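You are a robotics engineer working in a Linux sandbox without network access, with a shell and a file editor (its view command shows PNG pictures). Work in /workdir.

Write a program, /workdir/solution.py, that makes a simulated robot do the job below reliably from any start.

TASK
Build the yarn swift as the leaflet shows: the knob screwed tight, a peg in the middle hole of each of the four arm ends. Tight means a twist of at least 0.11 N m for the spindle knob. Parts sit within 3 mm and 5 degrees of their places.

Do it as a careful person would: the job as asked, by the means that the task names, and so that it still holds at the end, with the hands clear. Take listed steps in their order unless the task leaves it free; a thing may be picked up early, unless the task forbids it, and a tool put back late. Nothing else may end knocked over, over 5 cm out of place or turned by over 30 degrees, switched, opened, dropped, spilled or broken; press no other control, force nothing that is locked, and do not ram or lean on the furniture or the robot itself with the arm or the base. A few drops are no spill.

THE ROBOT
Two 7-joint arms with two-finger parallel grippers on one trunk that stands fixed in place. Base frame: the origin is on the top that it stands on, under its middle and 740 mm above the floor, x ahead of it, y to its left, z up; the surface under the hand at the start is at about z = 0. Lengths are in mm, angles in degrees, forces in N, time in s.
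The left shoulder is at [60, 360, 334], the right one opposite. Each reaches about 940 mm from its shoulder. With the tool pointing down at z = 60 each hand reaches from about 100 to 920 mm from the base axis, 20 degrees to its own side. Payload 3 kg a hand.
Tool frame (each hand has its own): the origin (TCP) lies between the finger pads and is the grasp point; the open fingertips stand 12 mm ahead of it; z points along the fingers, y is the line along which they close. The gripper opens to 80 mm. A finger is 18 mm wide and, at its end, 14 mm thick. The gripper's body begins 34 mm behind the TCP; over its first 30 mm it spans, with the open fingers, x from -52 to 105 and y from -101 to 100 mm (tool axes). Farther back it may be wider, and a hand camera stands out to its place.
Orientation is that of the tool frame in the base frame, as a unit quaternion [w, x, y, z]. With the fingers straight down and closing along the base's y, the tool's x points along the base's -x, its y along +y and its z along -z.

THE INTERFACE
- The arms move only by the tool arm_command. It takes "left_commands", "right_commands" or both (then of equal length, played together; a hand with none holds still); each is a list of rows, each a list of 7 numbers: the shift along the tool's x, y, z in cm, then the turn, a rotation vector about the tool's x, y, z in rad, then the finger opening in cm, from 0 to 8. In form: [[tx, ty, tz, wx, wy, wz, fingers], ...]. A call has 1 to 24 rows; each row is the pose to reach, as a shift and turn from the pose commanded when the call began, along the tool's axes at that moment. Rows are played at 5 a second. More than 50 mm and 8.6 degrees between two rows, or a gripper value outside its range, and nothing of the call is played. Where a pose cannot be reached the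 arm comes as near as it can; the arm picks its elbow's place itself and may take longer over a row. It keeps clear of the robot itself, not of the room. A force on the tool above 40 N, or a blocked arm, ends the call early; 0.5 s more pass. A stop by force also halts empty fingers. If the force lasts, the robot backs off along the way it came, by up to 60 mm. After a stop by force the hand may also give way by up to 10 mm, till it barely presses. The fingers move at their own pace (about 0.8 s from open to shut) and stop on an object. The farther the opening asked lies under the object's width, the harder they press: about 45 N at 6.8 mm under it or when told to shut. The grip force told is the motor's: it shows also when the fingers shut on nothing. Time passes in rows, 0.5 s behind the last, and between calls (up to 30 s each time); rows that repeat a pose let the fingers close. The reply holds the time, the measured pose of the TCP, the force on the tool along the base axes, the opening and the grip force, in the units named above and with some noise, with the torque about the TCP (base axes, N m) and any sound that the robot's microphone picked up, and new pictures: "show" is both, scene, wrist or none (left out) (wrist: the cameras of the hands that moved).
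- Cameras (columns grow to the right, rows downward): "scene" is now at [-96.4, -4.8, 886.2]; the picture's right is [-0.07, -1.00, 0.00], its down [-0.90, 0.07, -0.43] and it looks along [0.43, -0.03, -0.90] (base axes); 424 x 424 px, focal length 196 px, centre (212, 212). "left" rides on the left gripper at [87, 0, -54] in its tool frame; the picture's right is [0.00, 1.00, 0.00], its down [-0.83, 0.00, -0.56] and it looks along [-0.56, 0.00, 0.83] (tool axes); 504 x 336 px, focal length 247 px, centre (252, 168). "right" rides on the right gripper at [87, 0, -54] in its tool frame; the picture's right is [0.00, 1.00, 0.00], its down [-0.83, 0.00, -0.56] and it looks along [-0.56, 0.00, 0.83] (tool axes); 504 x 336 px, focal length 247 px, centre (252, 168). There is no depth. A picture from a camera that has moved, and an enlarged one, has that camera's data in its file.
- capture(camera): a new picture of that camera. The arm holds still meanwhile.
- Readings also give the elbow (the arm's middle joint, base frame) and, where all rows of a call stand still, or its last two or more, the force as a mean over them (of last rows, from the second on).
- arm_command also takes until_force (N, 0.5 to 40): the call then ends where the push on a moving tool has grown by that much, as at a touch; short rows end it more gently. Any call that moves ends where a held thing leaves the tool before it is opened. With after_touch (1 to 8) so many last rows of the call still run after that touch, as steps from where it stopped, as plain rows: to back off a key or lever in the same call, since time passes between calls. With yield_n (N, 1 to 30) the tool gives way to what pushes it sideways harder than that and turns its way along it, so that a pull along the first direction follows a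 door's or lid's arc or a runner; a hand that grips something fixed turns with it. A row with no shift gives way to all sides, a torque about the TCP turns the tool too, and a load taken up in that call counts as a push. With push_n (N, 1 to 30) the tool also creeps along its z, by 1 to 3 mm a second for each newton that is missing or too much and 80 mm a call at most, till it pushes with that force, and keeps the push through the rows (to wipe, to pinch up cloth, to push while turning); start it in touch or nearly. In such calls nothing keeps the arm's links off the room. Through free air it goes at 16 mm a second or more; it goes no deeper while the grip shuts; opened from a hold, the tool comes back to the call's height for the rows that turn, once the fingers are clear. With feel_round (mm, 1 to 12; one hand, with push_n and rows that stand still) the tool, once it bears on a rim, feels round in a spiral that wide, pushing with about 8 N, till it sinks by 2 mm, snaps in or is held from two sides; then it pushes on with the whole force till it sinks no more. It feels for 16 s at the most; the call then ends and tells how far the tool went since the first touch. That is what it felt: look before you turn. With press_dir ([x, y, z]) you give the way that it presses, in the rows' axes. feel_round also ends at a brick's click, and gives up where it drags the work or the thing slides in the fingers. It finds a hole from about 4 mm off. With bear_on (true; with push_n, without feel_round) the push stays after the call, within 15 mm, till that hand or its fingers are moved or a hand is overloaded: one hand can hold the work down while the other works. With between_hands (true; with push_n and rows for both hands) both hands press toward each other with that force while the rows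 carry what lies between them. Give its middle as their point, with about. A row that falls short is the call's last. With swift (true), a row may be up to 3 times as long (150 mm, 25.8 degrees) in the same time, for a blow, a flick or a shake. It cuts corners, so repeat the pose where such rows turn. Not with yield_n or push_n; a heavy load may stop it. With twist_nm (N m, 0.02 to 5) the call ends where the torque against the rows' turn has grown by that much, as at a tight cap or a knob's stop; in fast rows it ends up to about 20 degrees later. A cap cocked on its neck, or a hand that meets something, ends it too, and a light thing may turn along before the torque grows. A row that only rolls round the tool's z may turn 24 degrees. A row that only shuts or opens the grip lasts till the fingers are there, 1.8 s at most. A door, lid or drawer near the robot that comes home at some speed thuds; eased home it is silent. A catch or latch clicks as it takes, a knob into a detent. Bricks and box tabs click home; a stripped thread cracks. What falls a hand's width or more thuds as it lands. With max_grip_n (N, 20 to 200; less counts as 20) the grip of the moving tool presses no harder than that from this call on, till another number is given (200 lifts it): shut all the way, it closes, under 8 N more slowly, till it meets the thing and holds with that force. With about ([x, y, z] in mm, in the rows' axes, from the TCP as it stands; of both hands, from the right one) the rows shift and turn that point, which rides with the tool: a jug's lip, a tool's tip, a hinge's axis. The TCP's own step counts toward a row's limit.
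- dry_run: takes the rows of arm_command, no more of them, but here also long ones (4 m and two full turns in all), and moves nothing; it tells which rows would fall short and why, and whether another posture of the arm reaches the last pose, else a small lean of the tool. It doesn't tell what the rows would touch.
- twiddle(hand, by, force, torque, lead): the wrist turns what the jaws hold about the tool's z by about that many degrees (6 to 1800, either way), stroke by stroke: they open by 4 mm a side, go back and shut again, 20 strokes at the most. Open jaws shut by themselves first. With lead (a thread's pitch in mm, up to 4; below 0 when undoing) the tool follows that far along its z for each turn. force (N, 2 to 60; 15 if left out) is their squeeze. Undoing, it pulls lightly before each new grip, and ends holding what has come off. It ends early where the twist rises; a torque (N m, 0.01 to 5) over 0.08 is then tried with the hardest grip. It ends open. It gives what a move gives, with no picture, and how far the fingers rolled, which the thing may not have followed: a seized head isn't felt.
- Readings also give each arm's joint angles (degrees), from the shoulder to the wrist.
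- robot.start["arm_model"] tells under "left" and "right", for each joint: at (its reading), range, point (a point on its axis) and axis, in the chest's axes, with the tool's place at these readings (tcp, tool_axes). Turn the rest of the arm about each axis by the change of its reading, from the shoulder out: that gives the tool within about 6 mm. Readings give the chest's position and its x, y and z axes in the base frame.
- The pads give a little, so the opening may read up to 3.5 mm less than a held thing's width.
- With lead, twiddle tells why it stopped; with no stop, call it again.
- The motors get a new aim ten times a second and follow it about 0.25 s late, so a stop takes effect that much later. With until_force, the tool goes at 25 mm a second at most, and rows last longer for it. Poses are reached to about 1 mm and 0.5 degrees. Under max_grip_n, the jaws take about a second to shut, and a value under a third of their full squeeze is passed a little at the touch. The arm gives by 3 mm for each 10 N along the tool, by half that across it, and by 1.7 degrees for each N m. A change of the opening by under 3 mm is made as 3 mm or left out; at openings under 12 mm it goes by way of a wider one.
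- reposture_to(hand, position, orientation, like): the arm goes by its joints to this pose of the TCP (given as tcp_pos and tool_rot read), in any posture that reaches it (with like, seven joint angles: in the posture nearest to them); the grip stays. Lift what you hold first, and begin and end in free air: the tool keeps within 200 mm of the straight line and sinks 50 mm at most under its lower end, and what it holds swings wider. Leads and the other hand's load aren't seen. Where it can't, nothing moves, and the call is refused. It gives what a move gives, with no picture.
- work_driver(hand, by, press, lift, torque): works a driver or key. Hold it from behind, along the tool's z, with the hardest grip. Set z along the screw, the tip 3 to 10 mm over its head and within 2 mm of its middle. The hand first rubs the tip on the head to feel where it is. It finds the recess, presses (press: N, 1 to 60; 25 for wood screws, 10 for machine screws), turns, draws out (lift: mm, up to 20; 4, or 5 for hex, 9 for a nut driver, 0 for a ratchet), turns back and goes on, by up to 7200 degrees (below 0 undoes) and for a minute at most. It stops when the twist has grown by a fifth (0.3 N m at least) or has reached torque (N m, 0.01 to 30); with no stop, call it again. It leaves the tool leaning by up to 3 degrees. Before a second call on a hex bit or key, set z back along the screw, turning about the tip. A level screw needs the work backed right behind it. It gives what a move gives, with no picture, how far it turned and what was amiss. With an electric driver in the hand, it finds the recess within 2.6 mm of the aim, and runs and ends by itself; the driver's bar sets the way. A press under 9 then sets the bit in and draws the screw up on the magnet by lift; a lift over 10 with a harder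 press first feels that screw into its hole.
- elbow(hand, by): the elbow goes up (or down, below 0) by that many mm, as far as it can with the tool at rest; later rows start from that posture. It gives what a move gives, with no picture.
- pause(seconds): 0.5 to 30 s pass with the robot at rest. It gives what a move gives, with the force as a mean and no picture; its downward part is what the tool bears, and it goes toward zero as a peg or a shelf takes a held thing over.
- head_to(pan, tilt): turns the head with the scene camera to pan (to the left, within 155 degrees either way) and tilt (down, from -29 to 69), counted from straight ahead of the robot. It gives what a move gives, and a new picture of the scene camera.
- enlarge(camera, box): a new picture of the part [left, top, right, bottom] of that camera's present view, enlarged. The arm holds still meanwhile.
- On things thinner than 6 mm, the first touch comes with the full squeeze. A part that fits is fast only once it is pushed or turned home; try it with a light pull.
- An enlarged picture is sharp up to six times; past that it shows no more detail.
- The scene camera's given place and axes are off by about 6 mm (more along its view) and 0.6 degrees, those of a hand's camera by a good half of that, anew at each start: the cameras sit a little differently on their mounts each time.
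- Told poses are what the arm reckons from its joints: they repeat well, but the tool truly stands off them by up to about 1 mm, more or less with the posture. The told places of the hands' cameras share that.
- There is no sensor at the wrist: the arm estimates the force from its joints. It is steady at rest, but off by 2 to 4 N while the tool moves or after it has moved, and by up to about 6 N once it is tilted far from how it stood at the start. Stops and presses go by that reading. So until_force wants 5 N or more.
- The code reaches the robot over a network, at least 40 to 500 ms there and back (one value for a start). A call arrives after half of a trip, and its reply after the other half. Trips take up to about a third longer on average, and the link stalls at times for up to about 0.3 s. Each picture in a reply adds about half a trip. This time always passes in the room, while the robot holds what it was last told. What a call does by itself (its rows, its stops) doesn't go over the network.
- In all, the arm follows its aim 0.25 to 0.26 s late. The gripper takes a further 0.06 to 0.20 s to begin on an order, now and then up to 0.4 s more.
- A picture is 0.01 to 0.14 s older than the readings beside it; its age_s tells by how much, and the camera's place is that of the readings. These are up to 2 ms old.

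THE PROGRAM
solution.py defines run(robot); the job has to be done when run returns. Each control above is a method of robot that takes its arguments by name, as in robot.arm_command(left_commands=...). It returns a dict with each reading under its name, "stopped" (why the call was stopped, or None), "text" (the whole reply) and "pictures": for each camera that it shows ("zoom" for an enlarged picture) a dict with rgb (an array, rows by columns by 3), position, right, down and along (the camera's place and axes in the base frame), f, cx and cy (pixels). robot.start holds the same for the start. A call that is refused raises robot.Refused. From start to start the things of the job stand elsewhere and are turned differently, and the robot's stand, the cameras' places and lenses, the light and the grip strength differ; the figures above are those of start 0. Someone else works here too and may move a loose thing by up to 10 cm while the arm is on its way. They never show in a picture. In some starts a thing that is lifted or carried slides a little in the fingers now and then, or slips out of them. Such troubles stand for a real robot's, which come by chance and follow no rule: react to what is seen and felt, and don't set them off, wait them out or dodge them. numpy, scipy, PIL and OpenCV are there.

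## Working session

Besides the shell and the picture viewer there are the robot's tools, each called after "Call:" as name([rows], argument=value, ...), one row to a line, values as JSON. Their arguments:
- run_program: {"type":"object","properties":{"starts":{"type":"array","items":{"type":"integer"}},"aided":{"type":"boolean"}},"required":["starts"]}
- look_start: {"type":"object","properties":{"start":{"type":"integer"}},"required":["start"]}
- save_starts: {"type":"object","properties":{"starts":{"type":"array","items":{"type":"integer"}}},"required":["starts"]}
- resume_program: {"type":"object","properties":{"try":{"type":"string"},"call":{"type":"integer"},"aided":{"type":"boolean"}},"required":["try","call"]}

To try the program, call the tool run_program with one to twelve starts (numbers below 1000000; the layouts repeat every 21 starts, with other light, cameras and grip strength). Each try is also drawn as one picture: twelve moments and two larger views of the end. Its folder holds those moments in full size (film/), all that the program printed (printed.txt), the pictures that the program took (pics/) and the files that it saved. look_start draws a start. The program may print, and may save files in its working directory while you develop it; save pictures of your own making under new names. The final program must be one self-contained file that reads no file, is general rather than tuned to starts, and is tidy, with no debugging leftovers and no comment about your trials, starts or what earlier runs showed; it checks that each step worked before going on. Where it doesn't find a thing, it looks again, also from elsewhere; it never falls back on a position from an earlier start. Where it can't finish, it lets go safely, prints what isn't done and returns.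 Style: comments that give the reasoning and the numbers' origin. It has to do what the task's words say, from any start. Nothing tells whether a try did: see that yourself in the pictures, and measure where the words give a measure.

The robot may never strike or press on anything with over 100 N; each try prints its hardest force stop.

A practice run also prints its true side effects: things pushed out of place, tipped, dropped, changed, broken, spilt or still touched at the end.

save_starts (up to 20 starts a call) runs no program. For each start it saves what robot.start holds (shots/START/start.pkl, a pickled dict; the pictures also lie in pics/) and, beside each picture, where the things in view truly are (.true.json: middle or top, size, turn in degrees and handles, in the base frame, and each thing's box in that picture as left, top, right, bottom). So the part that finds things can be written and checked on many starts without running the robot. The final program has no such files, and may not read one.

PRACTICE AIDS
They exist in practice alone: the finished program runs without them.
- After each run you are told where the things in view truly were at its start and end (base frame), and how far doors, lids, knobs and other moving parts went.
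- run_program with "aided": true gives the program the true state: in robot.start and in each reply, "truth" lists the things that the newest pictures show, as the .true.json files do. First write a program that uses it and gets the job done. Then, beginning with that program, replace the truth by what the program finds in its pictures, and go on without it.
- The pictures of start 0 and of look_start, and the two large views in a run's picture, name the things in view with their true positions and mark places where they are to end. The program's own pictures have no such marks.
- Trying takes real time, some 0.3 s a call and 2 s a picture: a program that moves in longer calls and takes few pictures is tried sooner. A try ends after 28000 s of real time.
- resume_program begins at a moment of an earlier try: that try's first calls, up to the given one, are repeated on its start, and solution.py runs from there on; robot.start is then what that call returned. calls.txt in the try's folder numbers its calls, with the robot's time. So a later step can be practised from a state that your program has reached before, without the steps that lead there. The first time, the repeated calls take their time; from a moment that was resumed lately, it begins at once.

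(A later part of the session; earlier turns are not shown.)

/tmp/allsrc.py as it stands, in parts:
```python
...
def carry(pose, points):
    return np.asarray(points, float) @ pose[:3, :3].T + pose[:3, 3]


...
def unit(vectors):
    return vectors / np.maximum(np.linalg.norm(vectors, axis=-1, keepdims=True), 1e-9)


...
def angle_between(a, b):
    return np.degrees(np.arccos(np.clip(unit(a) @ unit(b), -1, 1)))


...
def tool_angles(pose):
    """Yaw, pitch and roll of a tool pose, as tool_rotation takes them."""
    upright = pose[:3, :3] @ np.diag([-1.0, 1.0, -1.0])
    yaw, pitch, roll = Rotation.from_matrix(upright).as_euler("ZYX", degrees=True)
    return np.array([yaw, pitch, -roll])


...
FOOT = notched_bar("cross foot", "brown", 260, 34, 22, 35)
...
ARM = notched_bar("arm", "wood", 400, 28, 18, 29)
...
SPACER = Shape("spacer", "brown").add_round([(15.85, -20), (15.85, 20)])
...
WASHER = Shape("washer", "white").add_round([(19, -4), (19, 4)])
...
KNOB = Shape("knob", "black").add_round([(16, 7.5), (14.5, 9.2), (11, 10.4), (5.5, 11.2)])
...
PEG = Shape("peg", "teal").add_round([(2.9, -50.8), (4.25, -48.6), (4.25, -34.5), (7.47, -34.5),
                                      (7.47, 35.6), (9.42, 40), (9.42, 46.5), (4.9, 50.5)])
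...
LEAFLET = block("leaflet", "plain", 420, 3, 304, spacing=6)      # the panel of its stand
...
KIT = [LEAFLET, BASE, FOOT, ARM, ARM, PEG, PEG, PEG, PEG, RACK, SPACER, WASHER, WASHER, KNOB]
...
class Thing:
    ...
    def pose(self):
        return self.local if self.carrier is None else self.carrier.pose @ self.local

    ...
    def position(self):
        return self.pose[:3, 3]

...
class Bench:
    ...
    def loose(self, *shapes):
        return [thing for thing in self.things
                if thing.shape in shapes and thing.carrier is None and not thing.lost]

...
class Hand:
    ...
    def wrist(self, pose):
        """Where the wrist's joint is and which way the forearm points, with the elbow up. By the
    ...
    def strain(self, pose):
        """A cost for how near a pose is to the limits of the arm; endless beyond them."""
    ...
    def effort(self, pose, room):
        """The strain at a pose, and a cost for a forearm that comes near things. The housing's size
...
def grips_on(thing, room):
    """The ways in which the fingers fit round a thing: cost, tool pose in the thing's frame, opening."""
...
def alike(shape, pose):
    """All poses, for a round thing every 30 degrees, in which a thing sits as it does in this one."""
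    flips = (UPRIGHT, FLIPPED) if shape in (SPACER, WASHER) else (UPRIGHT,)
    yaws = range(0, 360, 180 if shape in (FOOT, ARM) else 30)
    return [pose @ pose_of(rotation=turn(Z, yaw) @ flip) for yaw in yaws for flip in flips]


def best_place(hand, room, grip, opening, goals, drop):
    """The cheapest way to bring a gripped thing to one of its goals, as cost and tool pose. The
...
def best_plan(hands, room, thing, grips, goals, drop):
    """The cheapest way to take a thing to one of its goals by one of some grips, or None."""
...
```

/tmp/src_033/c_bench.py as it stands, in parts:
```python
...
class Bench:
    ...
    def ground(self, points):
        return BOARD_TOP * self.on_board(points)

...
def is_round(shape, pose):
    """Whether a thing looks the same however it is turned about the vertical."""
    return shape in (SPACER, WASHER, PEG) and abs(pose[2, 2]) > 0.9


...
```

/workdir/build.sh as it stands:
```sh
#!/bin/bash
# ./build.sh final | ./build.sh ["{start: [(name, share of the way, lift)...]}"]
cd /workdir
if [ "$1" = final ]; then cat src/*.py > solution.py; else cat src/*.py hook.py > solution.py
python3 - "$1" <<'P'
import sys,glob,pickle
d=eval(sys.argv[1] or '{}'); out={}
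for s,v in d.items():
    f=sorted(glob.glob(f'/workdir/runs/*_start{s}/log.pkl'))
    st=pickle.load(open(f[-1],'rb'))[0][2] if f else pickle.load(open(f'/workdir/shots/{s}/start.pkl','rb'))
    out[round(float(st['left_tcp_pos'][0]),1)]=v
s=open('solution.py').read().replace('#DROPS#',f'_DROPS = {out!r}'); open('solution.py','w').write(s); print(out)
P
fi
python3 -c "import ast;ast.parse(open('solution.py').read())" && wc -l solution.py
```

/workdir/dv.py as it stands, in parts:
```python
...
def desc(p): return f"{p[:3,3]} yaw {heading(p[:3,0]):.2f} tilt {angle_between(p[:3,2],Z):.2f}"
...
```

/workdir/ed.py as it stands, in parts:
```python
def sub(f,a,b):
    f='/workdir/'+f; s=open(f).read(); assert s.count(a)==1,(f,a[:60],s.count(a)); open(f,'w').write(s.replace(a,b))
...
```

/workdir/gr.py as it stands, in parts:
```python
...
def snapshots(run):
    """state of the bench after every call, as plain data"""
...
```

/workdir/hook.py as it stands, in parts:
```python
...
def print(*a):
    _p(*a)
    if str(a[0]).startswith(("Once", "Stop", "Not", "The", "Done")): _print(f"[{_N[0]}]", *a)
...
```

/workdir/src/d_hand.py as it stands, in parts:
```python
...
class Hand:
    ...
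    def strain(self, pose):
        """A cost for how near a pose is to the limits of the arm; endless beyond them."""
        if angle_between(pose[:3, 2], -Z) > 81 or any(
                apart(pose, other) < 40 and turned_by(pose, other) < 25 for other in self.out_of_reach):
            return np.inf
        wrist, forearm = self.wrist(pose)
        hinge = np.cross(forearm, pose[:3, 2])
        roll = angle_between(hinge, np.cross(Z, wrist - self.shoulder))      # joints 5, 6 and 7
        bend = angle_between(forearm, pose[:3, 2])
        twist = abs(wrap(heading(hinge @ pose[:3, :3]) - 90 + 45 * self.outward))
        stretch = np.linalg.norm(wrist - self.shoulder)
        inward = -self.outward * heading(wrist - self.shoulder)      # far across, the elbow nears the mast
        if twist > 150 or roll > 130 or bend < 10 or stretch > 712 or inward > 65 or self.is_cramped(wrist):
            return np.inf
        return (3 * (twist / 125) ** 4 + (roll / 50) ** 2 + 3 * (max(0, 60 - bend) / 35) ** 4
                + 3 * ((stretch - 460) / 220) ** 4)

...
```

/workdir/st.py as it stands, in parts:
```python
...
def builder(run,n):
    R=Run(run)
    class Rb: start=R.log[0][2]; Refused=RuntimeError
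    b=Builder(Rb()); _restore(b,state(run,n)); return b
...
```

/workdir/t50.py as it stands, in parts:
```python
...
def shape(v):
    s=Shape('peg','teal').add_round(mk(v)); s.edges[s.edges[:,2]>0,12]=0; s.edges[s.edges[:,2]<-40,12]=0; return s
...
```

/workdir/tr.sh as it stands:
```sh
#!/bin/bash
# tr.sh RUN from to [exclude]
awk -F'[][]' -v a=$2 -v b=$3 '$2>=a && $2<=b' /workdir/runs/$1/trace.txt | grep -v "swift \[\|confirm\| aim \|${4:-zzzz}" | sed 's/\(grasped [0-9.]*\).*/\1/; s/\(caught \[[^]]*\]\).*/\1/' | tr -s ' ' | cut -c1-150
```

```bash
cd /workdir && cat > t60.py <<'E'
from st import *
for run,n,k in (('037_start85',427,6),('037_start67',172,2)):
    b=builder(run,n); seat=b.stack[k]
    part=min(b.bench.loose(seat.shape),key=lambda t:np.linalg.norm(t.position[:2]-(340,190)))
    room=b.room(part); grips=list(grips_on(part,room)); leaf=b.bench.things[0]; pts=carry(leaf.pose,LEAFLET.skin[:,:3])
    print(run,desc(leaf.pose),desc(part.pose),pts[:,2].max())
    for h in b.hands:
        t=time.time(); p=best_plan([h],room,part,grips,alike(*seat),seat.drop)
        if p is None: print(h.side,None); continue
        T=part.pose@p.grip; w,f=h.wrist(T); c=w+70*unit(np.cross(f,T[:3,2]))
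        print(h.side,round(p.cost,1),T[:3,3].round(),tool_angles(T).round(),'strain',round(h.strain(T),1),'eff',round(h.effort(T,room),1),'dist',np.linalg.norm(pts-c,axis=1).min().round(),c.round(),round(time.time()-t,1))
E
python3 t60.py
```

```text
037_start85 [220.78 -31.81 133.38] yaw -92.78 tilt 29.73 [353.37 221.79  12.5 ] yaw 29.01 tilt 16.83 267.1464138921343
right 48.3 [351. 222.  23.] [-8. -9. -1.] strain 5.7 eff 41.8 dist 42.0 [233. 150. 214.] 0.0
left None
037_start67 [198.04   3.64 132.36] yaw -86.76 tilt 29.68 [324.42 155.78   4.  ] yaw 0.30 tilt 0.00 265.33908360878013
right 8.5 [324. 156.  14.] [30.  8. -0.] strain 1.1 eff 1.1 dist 95.0 [243. 137. 235.] 0.0
left 21.8 [324. 156.  16.] [-165.   24.    0.] strain 11.0 eff 11.0 dist 175.0 [332. 131. 243.] 0.0
```

```bash
cd /workdir && cat > t61.py <<'E'
from st import *
b=builder('037_start85',427); seat=b.stack[6]
part=b.bench.loose(KNOB)[0]
for t in b.bench.things: print(t.shape.name,desc(t.pose),t.lost)
print(desc(b.bench.board))
room=b.room(part); grips=list(grips_on(part,room)); leaf=b.bench.things[0]; pts=carry(leaf.pose,LEAFLET.skin[:,:3])
print(len(grips))
for h in b.hands:
    rows=[]
    for c,g,o in grips:
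        T=part.pose@g
        if h.strain(T)==np.inf: continue
        w,f=h.wrist(T); cc=w+70*unit(np.cross(f,T[:3,2]))
        more,pl=best_place(h,room,g,o,alike(*seat),seat.drop)
        rows.append((round(c+h.effort(T,room)+more,1),round(c,1),round(h.strain(T),1),round(h.effort(T,room),1),round(more,1),tool_angles(T).round(),np.linalg.norm(pts-cc,axis=1).min().round()))
    for r in sorted(rows,key=first)[:14]: print(h.side,*r)
E
python3 t61.py; grep -n "knob" runs/037_start85/printed.txt | head
```

```text
leaflet [220.78 -31.81 133.38] yaw -92.78 tilt 29.73 False
foot with spindle [515.67 -70.79  22.  ] yaw 89.79 tilt 0.00 False
cross foot [515.67 -70.79  22.  ] yaw 179.79 tilt 180.00 False
arm [515.67 -70.79  90.  ] yaw -45.43 tilt 0.00 False
arm [515.67 -70.79  90.  ] yaw 44.57 tilt 180.00 False
peg [415.61 235.53  65.5 ] yaw 0.05 tilt 0.00 False
peg [415.72 293.76  65.5 ] yaw 0.44 tilt 0.00 False
peg [416.31 175.24  65.5 ] yaw -0.66 tilt 0.00 False
peg [415.61 118.37  65.5 ] yaw -1.05 tilt 0.00 False
peg rack [415.74 206.53  21.  ] yaw 89.90 tilt 0.00 False
spacer [515.67 -70.79  53.  ] yaw 59.79 tilt 0.00 False
washer [515.67 -70.79  77.  ] yaw 89.79 tilt 0.00 False
washer [515.67 -70.79 103.  ] yaw 59.79 tilt 0.00 False
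knob [353.37 221.79  12.5 ] yaw 29.01 tilt 16.83 False
[510.98 -70.65   5.5 ] yaw 89.97 tilt 0.00
10
right 47.3 5.4 5.7 41.8 0.1 [-8. -9. -1.] 42.0
right 51.6 7.6 5.8 43.9 0.1 [-8. -9. -1.] 39.0
right 54.8 4.7 7.9 49.3 0.8 [ -8. -17.  -1.] 33.0
right 56.7 8.8 7.8 47.1 0.8 [ -8. -17.  -1.] 36.0
right 57.0 25.2 3.8 31.8 0.0 [-8. -1. -1.] 56.0
right 63.4 25.2 5.6 38.1 0.1 [-8. -9. -1.] 45.0
right 69.3 21.2 3.9 48.0 0.1 [-150.   22.   -9.] 31.0
right 73.6 25.3 4.0 48.2 0.1 [-150.   22.   -9.] 29.0
2:[621] The knob holds against 0.35 N m.
```

View /workdir/runs/037_start85/film.png

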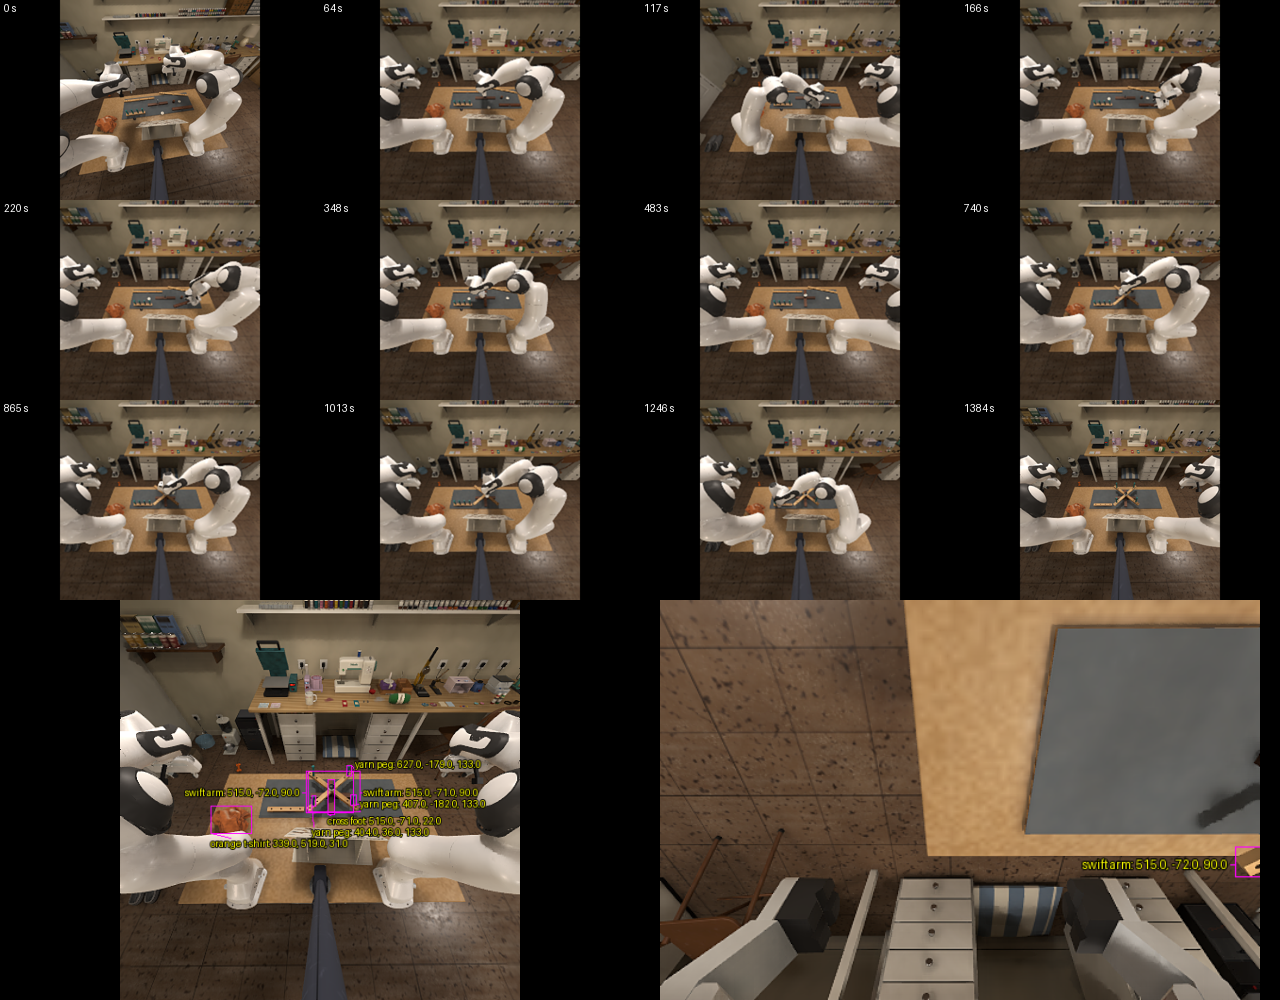

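```bash
cd /workdir && python3 - <<'E'
from ed import *
sub('src/d_hand.py',"      # far across, the elbow nears the mast","      # at 90 degrees stands the other arm")
E
./build.sh; ./tr.sh 037_start69 570 660 | cut -c1-220; cat runs/037_start69/printed.txt; cat src/c_bench.py | sed -n 1,283p
```

```text
{}
2363 solution.py
[570] sits knob True [0.1 0.6 0.5] tilt 1.7 q 0.89
[583] carried [516.7 -16.2 22. ] yaw 85.0 tilt 0.0 -> [515.2 -20.8 22. ] yaw 89.9 tilt 0.0 goal [514.8 -20.3 22. ] yaw 90.0 tilt 0.0
[583] home [516.7 -16.2 22. ] yaw 85.0 tilt 0.0 -> [515.2 -20.8 22. ] yaw 89.9 tilt 0.0 of [514.8 -20.3 22. ] yaw 90.0 tilt 0.0
[590] examine peg [415.3 159.7 65.5] yaw 1.6 tilt 13.2 moved [ 8.1 -7.4 -2.2] lost []
[592] plan left cost 4.2 open 27 pick [415.2 166.3 93.9 -46.6 14.5 9.7] place [ 627.6 -127.6 162.6 -148.5 24. -0. ]
[596] Once more: the peg has moved.
[601] seek peg None
[607] survey lost: []
[613] examine peg [415.1 169.8 65.5] yaw -0.0 tilt 0.0 moved [0.9 0.7 1.3] lost []
[618] plan right cost 1.7 open 27 pick [415.1 169.8 92. 105. 0. -0. ] place [ 626.6 -127.3 160. 61.5 0. 0. ]
[628] grasped 14.8
[632] in hand [ 0.2 0.3 -0. ] [-0.1 -0. -0. ] s 0.99
[644] inserted entry 16 end 0.0 at -0.1 off [0.9 0.4] caught []
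[648] sits peg True [ 0.5 -0.5 -0.7] tilt 0.7 q 0.95
[648] home [514.8 -20.9 22. ] yaw 90.3 tilt 0.0 -> [514.8 -20.9 22. ] yaw 90.3 tilt 0.0 of [514.8 -20.3 22. ] yaw 90.0 tilt 0.0
[656] examine peg [415. 227.5 65.5] yaw 1.4 tilt 0.0 moved [-0.1 -0.7 0. ] lost []
[658] plan left cost 2.3 open 27 pick [415. 227.5 94. -43.6 16. 0. ] place [ 408.6 -133.7 162. -118.3 16. -0. ]
[564] The knob holds against 0.30 N m.
[596] Once more: the peg has moved.
[769] The swift is built.
calls 769 cpu 77


# ---------------------------------------------------------------------------------------------
# What is on the bench
# ---------------------------------------------------------------------------------------------

BENCH_X, BENCH_Y = (130, 750), (-720, 720)      # as much of the table as the hands can work on
KIT = [LEAFLET, BASE, FOOT, ARM, ARM, PEG, PEG, PEG, PEG, RACK, SPACER, WASHER, WASHER, KNOB]
FIXTURES = (LEAFLET, RACK)


class Thing:
    """A thing and where it was last seen. One that is held or mounted rides with its carrier."""

    def __init__(self, shape):
        self.shape, self.source = shape, None      # where a hand has last taken it from
        self.forget()

    def __iter__(self):
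        return iter((self.shape, self.pose))

    @property
    def pose(self):
        return self.local if self.carrier is None else self.carrier.pose @ self.local

    @property
    def position(self):
        return self.pose[:3, 3]

    def put(self, pose, carrier=None):
        self.local = pose if carrier is None else inverse(carrier.pose) @ pose
        self.carrier, self.lost = carrier, False

    def forget(self):
        self.local, self.carrier, self.lost = pose_of(-1000 * Z), None, True


class Bench:
    """The things as they were last seen."""

    def __init__(self):
        self.board = None
        self.things = [Thing(shape) for shape in KIT]
        self.base = self.things[KIT.index(BASE)]
        self.clutter = np.zeros((0, 3))      # the top of whatever else lies there
        self.mirages = []                    # sightings that a close look has not borne out

    def loose(self, *shapes):
        return [thing for thing in self.things
                if thing.shape in shapes and thing.carrier is None and not thing.lost]

    def lost(self):
        return [thing for thing in self.things if thing.lost]

    def besides(self, *these):
        return [thing for thing in self.things if thing not in these and not thing.lost]

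    def on_board(self, points, margin=0.0):
        """Which points are over the board, by at least margin from its edge."""
        if self.board is None:
            return np.zeros(len(points), bool)
        corner = BOARD.skin[:, :2].max(axis=0) - margin
        return np.all(np.abs(carry(inverse(self.board), points)[:, :2]) < corner, axis=1)

    def ground(self, points):
        return BOARD_TOP * self.on_board(points)

    def places(self, spacing, around=None, within=0.0):
        """Points on the ground: all over the bench, or within some mm of a point."""
        points = grid(np.arange(*BENCH_X, spacing), np.arange(*BENCH_Y, spacing), [0.0])
        if around is not None:
            points = points[np.hypot(*(points - around)[:, :2].T) < within]
        return points + np.outer(self.ground(points), Z)

    def ledges(self, spacing):
        """Points on top of the bars and the rack, where a small thing may have landed."""
        points = [np.zeros((0, 3))]
        for shape, pose in self.besides():
            if shape in (BASE, FOOT, ARM, RACK):
                length, width, height = -shape.skin[:, :3].min(axis=0)
                middles = carry(pose, grid(span(length, spacing), span(width, spacing), [0]))
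                points.append(middles + height * Z)
        return np.vstack(points)

    def find_board(self, picture):
        """The board is the grey oblong on the table. Its edges alone would mislead, since the bars
        lie along them."""
        cell, found = 3.0, []
        size = tuple(int(length / cell) | 1 for length in 2 * BOARD.skin[:, 1::-1].max(axis=0))
        for yaw in 90 + span(12, 0.75):
            spots = grid(span(720, cell), span(240, cell), [BOARD_TOP]) @ turn(Z, yaw).T + 500 * X
            cells = picture.cells(picture.project(spots)[0])
            grey = (picture.likeness("plain")[cells] * picture.open[cells]).reshape(len(span(720, cell)), -1)
            share = cv2.blur(grey, size, borderType=cv2.BORDER_CONSTANT).ravel()
            found.append((share.max(), pose_of(spots[share.argmax()] * [1, 1, 0.5], turn(Z, yaw))))
        share, pose = max(found, key=first)
        if share < 0.5:
            raise Trouble("the board is not to be seen")
        self.board = pose

    def refit_board(self, pictures, shift, yaw):
        pictures = [picture for picture in pictures if picture.share(BOARD, self.board, self.besides()) > 0.1]
        if pictures:
            self.board = refine(pictures, BOARD, self.board, deviations((shift, shift, 0), (0, 0, yaw)),
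                                self.besides(), reaches=(8, 5, 3, 2))

    def levelled(self, pictures, shape, pose, others):
        """A thing that seems within 3 mm and 3 degrees of lying flat on the ground does lie so."""
        floor = self.ground(pose[None, :3, 3])[0]
        for rotation, height, _ in RESTS[shape]:
            up = pose[:3, :3] @ rotation[2]
            if angle_between(up, Z) < 3 and abs(pose[2, 3] - floor - height) < 3:
                flat = pose_of([*pose[:2, 3], floor + height], rotation_onto(up, Z) @ pose[:3, :3])
                return refine(pictures, shape, flat, SLIDING, others, reaches=(4, 3, 2))
        return pose

    def lie(self, pictures, shape, pose, others, within, height):
        """Fit a thing near a pose. A bar's outline is much the same on any of its faces, so each
        is tried; an arm's holes also match one hole off, and a fallen peg or knob end for end."""
        poses = [home_in(pictures, shape, pose, within, max(1.5, within / 6), others,
                         0 if is_round(shape, pose) else 1, height)]
        if shape in (PEG, KNOB) and abs(pose[2, 2]) < 0.5:
            poses.append(home_in(pictures, shape, swung(poses[0], poses[0][:3, 3], 180), 18, 2, others, 1, height))
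        if shape is ARM:
            poses += [home_in(pictures, shape, shifted(poses[0], off * poses[0][:3, 0]), 3, 1.5,
                              others, 0.5, height) for off in (-60, -30, 30, 60)]
        if shape is KNOB and abs(pose[2, 2]) > 0.5:
            poses.append(home_in(pictures, shape, poses[0] @ pose_of(rotation=FLIPPED), 6, 1.5, others, 1, height))
        if shape in (FOOT, ARM):
            best = likeliest(pictures, shape, poses, others)
            middle, yaw = best[:3, 3], heading(best[:3, 0])
            floor = middle[2] - np.abs(best[2, 1:3]) @ shape.skin[:, 1:3].max(axis=0)
            for rotation, over, period in RESTS[shape]:
                for extra in range(0, period, 180):
                    guess = pose_of([*middle[:2], floor + over], turn(Z, yaw + extra) @ rotation)
                    poses.append(home_in(pictures, shape, guess, 4, 1.5, others, 0.5, height))
        return likeliest(pictures, shape, poses, others)

    def lean(self, pictures, shape, pose, others):
        """Fit a thing that may be propped up on the board's edge or on another thing."""
        if shape is PEG:
            tilts = [turn(axis, a) @ pose[:3, :3].T for axis in circle(18) for a in range(15, 180, 15)]
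        elif shape in (FOOT, ARM):
            along = pose[:3, 0]
            tilts = [turn(unit(np.cross(along, Z)), a) for a in (-18, -11, -5, 5, 11, 18)]
            tilts += [turn(along, a) for a in (-25, 25)]
        else:
            tilts = [turn(axis, a) for axis in circle(8) for a in (18, 36)]
        fits = []
        for tilt, lift in [(tilt, 0) for tilt in tilts] + [(np.eye(3), 10), (np.eye(3), 21)]:
            guess = pose_of(pose[:3, 3], tilt @ pose[:3, :3])
            points = carry(guess, shape.skin[:, :3])
            lowest = points[points[:, 2].argmin()][None]
            guess = shifted(guess, Z * (self.ground(lowest)[0] + lift - lowest[0, 2]))
            spots = guess[:3, 3] + grid(span(12, 3), span(12, 3), (0, 21) if shape is PEG else [0])
            scores = sum(match(p, shape, guess[:3, :3], spots, 2, others) for p in pictures)
            fits.append((scores.max(), pose_of(spots[scores.argmax()], guess[:3, :3])))
        poses = [refine(pictures, shape, guess, deviations((8, 8, 4), 12), others,
                        reaches=(8, 5, 4, 3, 2, 2))
                 for _, guess in sorted(fits, key=first, reverse=True)[:4]]
        return likeliest(pictures, shape, poses, others)

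    def search(self, picture, shape, count, others, around=None, within=0.0, height=1.0):
        """Up to count poses of things of a shape in a picture, the likeliest first."""
        slack = 8.0 if shape is LEAFLET else 3.5
        places = self.places(2 * slack, around, within)
        ways = [(rest, places) for rest in RESTS[shape][:1 if shape in (FOOT, ARM) else None]]
        if shape in (SPACER, WASHER, KNOB, PEG):
            ways += [(rest, self.ledges(2 * slack)) for rest in RESTS[shape][shape is PEG:]]

        def sightings():
            found = []
            for score, pose in sorted(fits, key=lambda fit: -evidence([picture], shape, fit[1], others)):
                known = others + [(shape, other) for other in found]
                if (score > FOUND and is_plain(picture, shape, pose, known)
                        and stands_out(picture, shape, pose[None, :3, 3], known)[0]
                        and not any(kind is shape and apart(pose, other) < 8 for kind, other in self.mirages)):
                    found.append(pose)
            return found[:count]

        def scored(pose):
            return quality([picture], shape, pose, others), pose

        fits = [scored(self.lie([picture], shape, pose, others, 2.5 * slack, height)) for way in ways
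                for pose in candidates(picture, shape, *way, slack, others)[:count + 4] if is_free(shape, pose, others)]
        known = others + [(shape, pose) for pose in sightings()]
        if len(known) < len(others) + count:
            doubtful = [fit for fit in fits if 0.25 < fit[0] and is_free(shape, fit[1], known)]
            fits += [scored(self.lean([picture], shape, pose, known)) for pose in spaced_out(doubtful, 20, 3)]
        return sightings()

    def as_seen(self, picture, colour):
        """The known things, those of a colour just where a picture has them. The head's view can
        be 6 mm off the hands', and no thing must be found a second time."""
        def fitted(thing):
            others = self.besides(thing)
            if thing.shape.colour == colour and picture.share(*thing, others) > 0.35:
                pose = home_in([picture], *thing, 8, 2, others, turning=0, height=0)
                if quality([picture], thing.shape, pose, others) > FOUND:
                    return pose
            return thing.pose

        return [(thing.shape, fitted(thing)) for thing in self.besides()]

    def take_stock(self, picture, height=1.0):
        """Search a picture for the things that are lost."""
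        for shape in dict.fromkeys(thing.shape for thing in self.lost()):
            lost = [thing for thing in self.lost() if thing.shape is shape]
            pegs = [peg.position for peg in self.loose(PEG)]
            # The rack has the arms' colour and no holes to be seen: it is sought under the pegs.
            near = (np.median(pegs, axis=0), 120) if shape is RACK and pegs else (None, 0)
            for pose in self.search(picture, shape, len(lost), self.as_seen(picture, shape.colour), *near, height):
                thing = min(lost, key=lambda thing: apart(thing.pose, pose))
                thing.put(pose)
                lost.remove(thing)

    def refit(self, pictures, thing, thorough=False):
        """Bring a loose thing's pose up to date and tell whether it was seen. If it plainly is
        not there, it counts as lost."""
        shape, others = thing.shape, self.besides(thing)
        shares = [picture.share(shape, thing.pose, others) for picture in pictures]
        pictures = [picture for picture, share in zip(pictures, shares) if share > 0.35]
        if not pictures:
            thing.lost = thorough
            return False
        pose = refine(pictures, shape, thing.pose, deviations((5, 5, 1), (0.4, 0.4, 3)), others)
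        score = quality(pictures, shape, pose, others)
        if thorough or score < 0.8:
            flat = home_in(pictures, shape, thing.pose, 15, 2.5, others, not is_round(shape, pose))
            pose = likeliest(pictures, shape, [pose, flat], others)
            score = quality(pictures, shape, pose, others)
        if thorough and (score < 0.8 or shape in (WASHER, KNOB) or abs(pose[2, 2]) < 0.9):
            poses = [pose, self.lie(pictures, shape, pose, others, 4, 1.0)]
            leaning = self.lean(pictures, shape, pose, others)
            # A free fit always matches a little better; a true lean is plainly another pose.
            if angle_between(leaning[:3, 2], pose[:3, 2]) > 4 or apart(leaning, pose) > 3:
                poses.append(leaning)
            pose = likeliest(pictures, shape, poses, others)
        # In the hand's shadow colours fade, but a whole outline leaves no doubt either.
        seen = quality(pictures, shape, pose, others) > FOUND or support(pictures, shape, pose, others) > 0.8
        if seen:
            thing.put(self.levelled(pictures, shape, pose, others))
        elif shape not in FIXTURES and (thorough or max(shares) > 0.7):
            thing.lost = True
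        return seen

    def refresh(self, pictures, wanted=None):
        """Bring everything that some hand pictures show up to date, the wanted thing with care.
        Tells whether that was where it was expected."""
        self.refit_board(pictures, 1.0, 0.05)
        seen = [thing for thing in self.loose(*KIT)
                if thing is not self.base and self.refit(pictures, thing, thing is wanted)]
        self.take_stock(pictures[-1])
        return wanted in seen

    def note_clutter(self, picture):
        """Cloth of a strong colour lies beside the kit. It is taken as a heap up to 75 mm high."""
        vivid = cv2.morphologyEx(np.uint8(picture.likeness("vivid", 2.0) > 0.5), cv2.MORPH_OPEN,
                                 np.ones((9, 9), np.uint8))
        inside = cv2.distanceTransform(vivid, cv2.DIST_L2, 3)
        pixels = np.argwhere(vivid[::2, ::2])[:, ::-1] * 2
        points = picture.back_project(pixels, 15.0)
        points[:, 2] = np.minimum(75, 20 + 2 * inside[pixels[:, 1], pixels[:, 0]])
        self.clutter = points[~self.on_board(points, -10) & (points[:, 0] < BENCH_X[1])]


def is_free(shape, pose, others):
    """Two things can't be in one place."""
    core = carry(pose, 0.8 * shape.skin[::3, :3] - 3 * shape.skin[::3, 3:])
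    return all(np.mean(other.depth_inside(carry(inverse(where), core)) > -1) <= 0.3
               for other, where in others)


def is_plain(picture, shape, pose, others):
    """A few edges that peep out behind another thing may well be that thing's own."""
    return is_free(shape, pose, others) and picture.share(shape, pose, others) > 0.4


def is_round(shape, pose):
    """Whether a thing looks the same however it is turned about the vertical."""
    return shape in (SPACER, WASHER, PEG) and abs(pose[2, 2]) > 0.9
```

```bash
cd /workdir && cat > t62.py <<'E'
from st import *
import glob
for run in sorted(glob.glob('runs/037_*')):
    run=run[5:]; S=snapshots(run); last={}
    for n in sorted(S):
        for i,(p,l,c) in enumerate(S[n]['things']):
            if KIT[i] in (PEG,KNOB,SPACER,WASHER,FOOT,ARM) and not l and not c:
                t=min(angle_between(p[:3,2],Z),angle_between(p[:3,2],-Z)); k=t>3
                if last.get(i,False)!=k: print(run,n,KIT[i].name,desc(p))
                last[i]=k
E
python3 t62.py
```

```text
037_start64 8 knob [499.49 -82.24  45.54] yaw -3.46 tilt 90.87
037_start64 89 knob [349.66 221.56  12.41] yaw 28.94 tilt 0.20
037_start64 417 knob [353.11 221.85  12.23] yaw 30.77 tilt 16.76
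037_start64 441 knob [515.46 -69.63 125.93] yaw 90.58 tilt 0.09
037_start65 332 washer [293.69 238.4    3.92] yaw 0.73 tilt 7.59
037_start65 361 washer [515.87 -19.02 104.07] yaw 30.60 tilt 0.13
037_start66 189 washer [352.85 133.89  10.6 ] yaw 1.14 tilt 23.35
037_start66 234 washer [515.21 -21.01  79.31] yaw -60.22 tilt 0.16
037_start69 8 peg [411.07 173.71  67.75] yaw -0.05 tilt 4.09
037_start69 607 peg [414.2  169.07  64.17] yaw 0.00 tilt 0.17
037_start70 350 knob [480.69 288.    23.21] yaw 40.37 tilt 4.74
037_start70 373 knob [480.24 286.53  22.52] yaw 1.74 tilt 0.66
037_start70 379 knob [481.6  286.03  23.09] yaw 2.98 tilt 5.24
037_start70 401 knob [515.29 -19.95 128.31] yaw -120.34 tilt 0.35
037_start71 301 washer [361.99 473.62  12.01] yaw 6.17 tilt 29.56
037_start71 330 washer [514.69  31.05 105.74] yaw -60.16 tilt 0.20
037_start85 427 knob [353.37 221.79  12.5 ] yaw 29.01 tilt 16.83
037_start85 455 knob [516.54 -70.88 126.59] yaw 90.22 tilt 0.28
```

```bash
cd /workdir && python3 - <<'E'
from ed import *
sub('src/c_bench.py','''        """A thing that seems within 3 mm and 3 degrees of lying flat on the ground does lie so."""
        floor = self.ground(pose[None, :3, 3])[0]
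''','''        """A thing that seems within 3 mm and a few degrees of lying flat on the ground does lie so.
        Whatever could prop a small one up would tilt it by more than 9 degrees."""
        floor = self.ground(pose[None, :3, 3])[0]
        slack = 9 if shape is KNOB or is_round(shape, pose) else 3
''')
sub('src/c_bench.py',"if angle_between(up, Z) < 3 and abs(","if angle_between(up, Z) < slack and abs(")
E
./build.sh; sed -n 283,300p src/a_geom.py; cat hook.py | head -120; grep -n "_DROPS" solution.py | head
```

```text
{}
2365 solution.py
BOARD_TOP, TENON = 11.0, 16.0      # the tenon is the thin end of a peg

# How a thing can lie: its rotation, the height of its middle over the ground, and after how much
# of a turn about the vertical it looks the same (0: always). The usual way comes first.
RESTS = {
    RACK: [(UPRIGHT, 10, 180)],
    LEAFLET: [(turn(X, 29.5), 133, 360)],
    BASE: [(UPRIGHT, 11, 180)],
    FOOT: [(FLIPPED, 11, 180), (UPRIGHT, 11, 180), (SIDEWAYS, 17, 360)],
    ARM: [(UPRIGHT, 9, 180), (FLIPPED, 9, 180), (SIDEWAYS, 14, 360)],
    SPACER: [(UPRIGHT, 20, 0), (SIDEWAYS, 16, 180)],
    WASHER: [(UPRIGHT, 4, 0)],
    KNOB: [(UPRIGHT, 10.5, 36), (SIDEWAYS, 16.2, 360), (FLIPPED, 10.5, 36)],
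    PEG: [(UPRIGHT, 54.5, 0), (SIDEWAYS, 8.5, 360)],      # upright, it stands in the rack
}


LENS, CAMERA_LEAN = np.array([87.0, 0.0, -54.0]), 34.0      # the hand camera, in the tool frame


# ---- development hook (not part of the final program) ----
import pickle as _pk, time as _tm, traceback as _tb
np.set_printoptions(precision=1, suppress=True, linewidth=200)
_LOG = []; _N = [0]; _OUT = []
def _p(*a):
    _OUT.append(f"[{_N[0]}] " + " ".join(str(x) for x in a))
_print = print
def print(*a):
    _p(*a)
    if str(a[0]).startswith(("Once", "Stop", "Not", "The", "Done")): _print(f"[{_N[0]}]", *a)
def _d(p): return f"{p[:3,3]} yaw {heading(p[:3,0]):.1f} tilt {angle_between(p[:3,2],Z):.1f}"
class _Rec:
    def __init__(s, robot): s._r = robot; s.start = robot.start; s.Refused = robot.Refused; s._keep("start", {}, robot.start)
    def _keep(s, name, k, r):
        r = dict(r); r["pictures"] = {c: {a: b for a, b in p.items() if a != "rgb"} for c, p in (r.get("pictures") or {}).items()}
        _LOG.append((name, k, r))
    def __getattr__(s, name):
        def call(**k):
            r = getattr(s._r, name)(**k); _N[0] += 1; s._keep(name, k, r); return r
        return call
def _wrap(cls, name, after=None, before=None):
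    f = getattr(cls, name)
    def g(self, *a, **k):
        b = before(self, *a, **k) if before else None
        r = f(self, *a, **k)
        if after: after(self, r, b, *a, **k)
        return r
    setattr(cls, name, g)
_wrap(Worker, "survey", lambda s, r, b: _p("survey lost:", [t.shape.name for t in s.bench.lost()]))
_wrap(Worker, "calibrate", lambda s, r, b, *a: _p("cal", [h.correction[:3, 3] for h in s.hands], _d(s.bench.base.pose), "head", s.head_correction[:3, 3], "lost", [t.shape.name for t in s.bench.lost()]))
_wrap(Worker, "examine", lambda s, r, b, t: _p("examine", t.shape.name, _d(t.pose), "moved", t.position - b[:3, 3], "lost", [t.shape.name for t in s.bench.lost()]), lambda s, t: t.pose)
_wrap(Worker, "confirm", lambda s, r, b, h, t: _p("  confirm", r[:3, 3] - t.position))
_wrap(Worker, "plan", lambda s, r, b, t, *a, **k: r and _p(f"  plan{'?' * (len(a) > 2)} {r.hand.side} cost {r.cost:.1f} open {r.opening} pick", r.hand.coordinates(t.pose @ r.grip), "place", r.hand.coordinates(r.place)))
_wrap(Worker, "grasp", lambda s, r, b, t, pl: _p("  grasped", r.width, r.reply[r.side + "_joint angles"]))
def _inhand(s, r, b, h, pic):
    d = inverse(h.held.local) @ b
    _p("  in hand", h.held.local[:3, 3] - b[:3, 3], np.degrees(cv2.Rodrigues(h.held.local[:3, :3] @ b[:3, :3].T)[0].ravel()), f"s {support([pic], *h.held):.2f}")
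_wrap(Worker, "fit_in_hand", _inhand, lambda s, h, pic: h.held.local)
_wrap(Worker, "put_down", lambda s, r, b, h, *a: _p("  put down", b.shape.name, _d(b.pose)), lambda s, h, *a: h.held)
_wrap(Builder, "locate_swift", lambda s, r, b, pic: _p("  swift", _d(s.bench.base.pose), f"q {quality([pic], *s.bench.base, s.bench.besides(s.bench.base)):.2f} wheel {heading(s.wheel.local[:3,0]):.1f}"))
_wrap(Builder, "take_aim", lambda s, r, b, h, seat, pl: _p("  aim", (r @ h.held.local)[:3, 3] - seat.position))
def _ins(s, r, b, h, tool, entry, end):
    zs = [l[2][h.side + "_tcp_pos"][2] - tool[2, 3] for l in _LOG[b + 1:] if l[0] == "arm_command"]
    ups = [f"{a:.0f}" for a, c in zip(zs[3:], zs[4:]) if c > a + 1]
    _p(f"  inserted entry {entry:.0f} end {end:.1f} at {zs[-1]:.1f} off", (h.pose[:3, 3] - tool[:3, 3])[:2], "caught", ups, h.reply[h.side + "_joint angles"])
_wrap(Worker, "insert", _ins, lambda s, *a: _N[0])
def _sits(s, r, b, seat, pic):
    o = s.bench.besides(seat.part); pose = refine([pic], *seat.part, deviations((0.7, 0.7, 3), 2), o, reaches=(6, 4, 3, 2))
    _p("  sits", seat.shape.name, r, pose[:3, 3] - seat.position, f"tilt {angle_between(pose[:3,2], seat.part.pose[:3,2]):.1f} q {quality([pic], seat.shape, pose, o):.2f}")
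_wrap(Builder, "sits", _sits)
_wrap(Builder, "seek", lambda s, r, b, pics, seat, part: _p("  seek", seat.shape.name, None if r is None else (r[:3, 3] - seat.position, _d(r))))
_wrap(Builder, "swing", lambda s, r, b, a: _p(f"  swung to {a:.1f}"))
def _hf(s, r, b, h, zero):
    _p(f"  holds {r} at {s.screwed:.0f}", [round(l[2][h.side + "_torque"][2] - float(zero), 2) for l in _LOG[b + 1:] if len(l[1].get(h.side + "_commands", [])) == 2])
_wrap(Builder, "holds_fast", _hf, lambda s, *a: _N[0])
_wrap(Builder, "bring_home", lambda s, r, b: _p("home", _d(b), "->", _d(s.bench.base.pose), "of", _d(s.home)), lambda s: s.bench.base.pose)
_wrap(Builder, "carry_swift", lambda s, r, b, g: _p("  carried", _d(b), "->", _d(s.bench.base.pose), "goal", _d(g)), lambda s, g: s.bench.base.pose)
_DROPS = {}
#DROPS#
_aim = Builder.take_aim
def _drop(s, hand, seat, plan):
    todo = _DROPS.get(round(s.robot.start["left_tcp_pos"][0], 1), [])
    for item in todo:
        if item[0] == seat.shape.name:
            todo.remove(item)
            if len(item) == 1: break
            goal = shifted(hand.aim, (plan.place[:3, 3] - hand.aim[:3, 3]) * [item[1], item[1], 0] + 130 * Z)
            goal = goal @ pose_of(rotation=turn(Y, item[2]))
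            s.travel(hand, shifted(goal, Z * max(0, s.room(hand.held).lift(carry(goal, hand.points()), 10))))
            thing = hand.held
            hand.open(plan.opening + 10); thing.forget()
            raise Trouble(f"forced drop of the {thing.shape.name}")
    return _aim(s, hand, seat, plan)
Builder.take_aim = _drop
_run = run
def run(robot):
    t = _tm.process_time()
    try: _run(_Rec(robot))
    except Exception: _print(_tb.format_exc()[-900:]); _p(_tb.format_exc())
    finally:
        _print(f"calls {_N[0]} cpu {_tm.process_time() - t:.0f}")
        if not globals().get("_REPLAY"):
            _pk.dump(_LOG, open("log.pkl", "wb")); open("trace.txt", "w").write("\n".join(_OUT) + "\n")
2340:_DROPS = {}
2341:_DROPS = {}
2344:    todo = _DROPS.get(round(s.robot.start["left_tcp_pos"][0], 1), [])
```

```bash
cd /workdir && python3 - <<'E'
from ed import *
sub('src/c_bench.py',"slack = 9 if shape is KNOB or is_round(shape, pose) else 3","slack = 9 if shape in (SPACER, WASHER, KNOB, PEG) and abs(pose[2, 2]) > 0.9 else 3")
E
./build.sh; cat t45.py | head -50; timeout 500 python3 t45.py 5 12 "[2,5,6,8]" 2>&1 | tail -16
```

```text
{}
2365 solution.py
"""synthetic: a part lies somewhere round the swift; can the logic get it to its seat?"""
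from dv import *
import collections as C
class Rb:
    Refused=RuntimeError
    def __init__(s,st): s.start=pickle.load(open(f'/workdir/shots/{st}/start.pkl','rb'))
Hand.reaches=lambda s,*p:True
class M(Builder):
    def examine(s,t): pass
    def find_lost(s): pass
    def use(s,h): return h
    def grasp(s,t,pl):
        h=pl.hand; h.pose=h.aim=t.pose@pl.grip; h.held=t; t.source=t.pose; t.put(t.pose,h); h.look=lambda:None
        def mv(g,**k): h.pose=h.aim=shifted(g,3*Z)
        h.move=mv; h.open=lambda o:setattr(h,'held',None); return h
    def travel(s,h,g,o=None): h.pose=h.aim=g
    def fit_in_hand(s,*a): pass
    def put_down(s,h,*a): s.acts.append('aside '+h.held.shape.name); Builder.put_down(s,h,*a)
    def swing(s,yaw):
        axis,bar=s.bench.base.position,s.mounted(ARM)[-1]; angle=wrap(yaw-heading(s.wheel.local[:3,0]),180)
        ways=[c+h.strain(bar.pose@g)+h.strain(swung(bar.pose@g,axis,angle)) for c,g,o in grips_on(bar,s.room(bar)) for h in s.hands]
        if min(ways,default=np.inf)==np.inf: raise Trouble('no swing')
        s.acts.append('swing'); s.wheel.put(swung(s.wheel.pose,axis,angle),s.bench.base)
    def carry_swift(s,g): s.acts.append(f'carry {apart(g,s.bench.base.pose):.0f}'); s.bench.base.put(g)
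    def mount(s,seat):
        if seat.part: return
        h,pl=s.fetch(seat); t=h.held; h.held=None; seat.give(t,(pl.place@t.local)[:3,:3])
def scene(st,k):
    b=M(Rb(st)); b.acts=[]; T=truths(st); B=b.bench
    B.board=[p for s,p in T if s is BOARD][0]
    for s,p in T:
        for t in B.things:
            if t.shape is s and t.lost: t.put(p); break
    pegs=B.loose(PEG); B.things[KIT.index(RACK)].put(pose_of([*np.mean([p.position for p in pegs],0)[:2],21],turn(Z,heading(pegs[0].position-pegs[1].position))))
    b.home=B.base.pose; b.tight=k==7
    for seat in b.stack[:k]:
        seat.give(b.choose(seat),seat.pose[:3,:3])
    return b
if __name__=='__main__':
  rng=np.random.default_rng(int(sys.argv[1])); N=int(sys.argv[2]); ks=eval(sys.argv[3])
  _pr=print
  for k in ks:
    for i in range(N):
        st=int(rng.choice([int(s) for s in sorted(os.listdir("shots")) if int(s)<10 and s!="3"])); b=scene(st,k); B=b.bench
        seat=b.stack[k] if k<7 else b.next_hole(); part=b.choose(seat); o=B.besides(part); src_=part.position
        low=Room(B,[t for t in o if t.position[2]<60])
        while True:
            p=src_+(seat.position-src_)*rng.uniform(0.3,1)+rng.normal(0,30,3); rests=RESTS[part.shape][part.shape is PEG:]; r,h,_=rests[rng.integers(len(rests))]
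            pose=pose_of([p[0],p[1],B.ground(p[None])[0]+h],turn(Z,rng.uniform(0,360))@r)
            top=low.top[low.cells(p)]
ok   2 8 washer [   1. -210.   -8.] r 210 tilt 0 [] 1s 
ok   5 5 washer [-10. -93.  15.] r 93 tilt 0 ['aside arm', 'aside washer'] 9s 
ok   5 9 washer [ -9. -74.  15.] r 74 tilt 0 ['aside arm', 'aside washer'] 9s 
ok   5 1 washer [  2. -40.  15.] r 40 tilt 0 ['aside arm', 'swing', 'aside washer', 'swing'] 10s 
ok   5 7 washer [  15. -107.   15.] r 108 tilt 0 ['swing', 'aside arm', 'aside washer', 'swing'] 10s 
ok   5 8 washer [-11.  84.  15.] r 85 tilt 0 ['aside arm', 'swing', 'aside washer', 'swing'] 11s 
ok   5 4 washer [  4. -76.  15.] r 76 tilt 0 ['aside arm', 'aside washer'] 9s 
ok   5 9 washer [  56. -135.   -8.] r 146 tilt 0 [] 1s 
ok   5 2 washer [-104.  107.   -8.] r 149 tilt 0 ['swing', 'aside arm', 'aside washer', 'swing'] 9s 
ok   5 0 washer [ -0. -94.  15.] r 94 tilt 0 ['aside arm', 'aside washer'] 8s 
ok   5 5 washer [  52. -128.   -8.] r 138 tilt 0 ['swing', 'aside washer', 'swing'] 7s 
ok   5 7 washer [   3. -101.   15.] r 101 tilt 0 ['aside arm', 'aside washer'] 9s 
ok   5 4 washer [  -8. -224.   -8.] r 224 tilt 0 [] 1s 
ok   6 7 knob [-32. 190.   5.] r 193 tilt 90 [] 0s 
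FAIL 6 0 knob [ 10. 205.  -0.] r 206 tilt 180 [] 212s the knob is hemmed in.
FAIL 6 9 knob [40. 84.  5.] r 93 tilt 90 ['swing', 'swing', 'swing', 'swing', 'swing', 'swing', 'swing'] 33s the knob is hemmed in.
```

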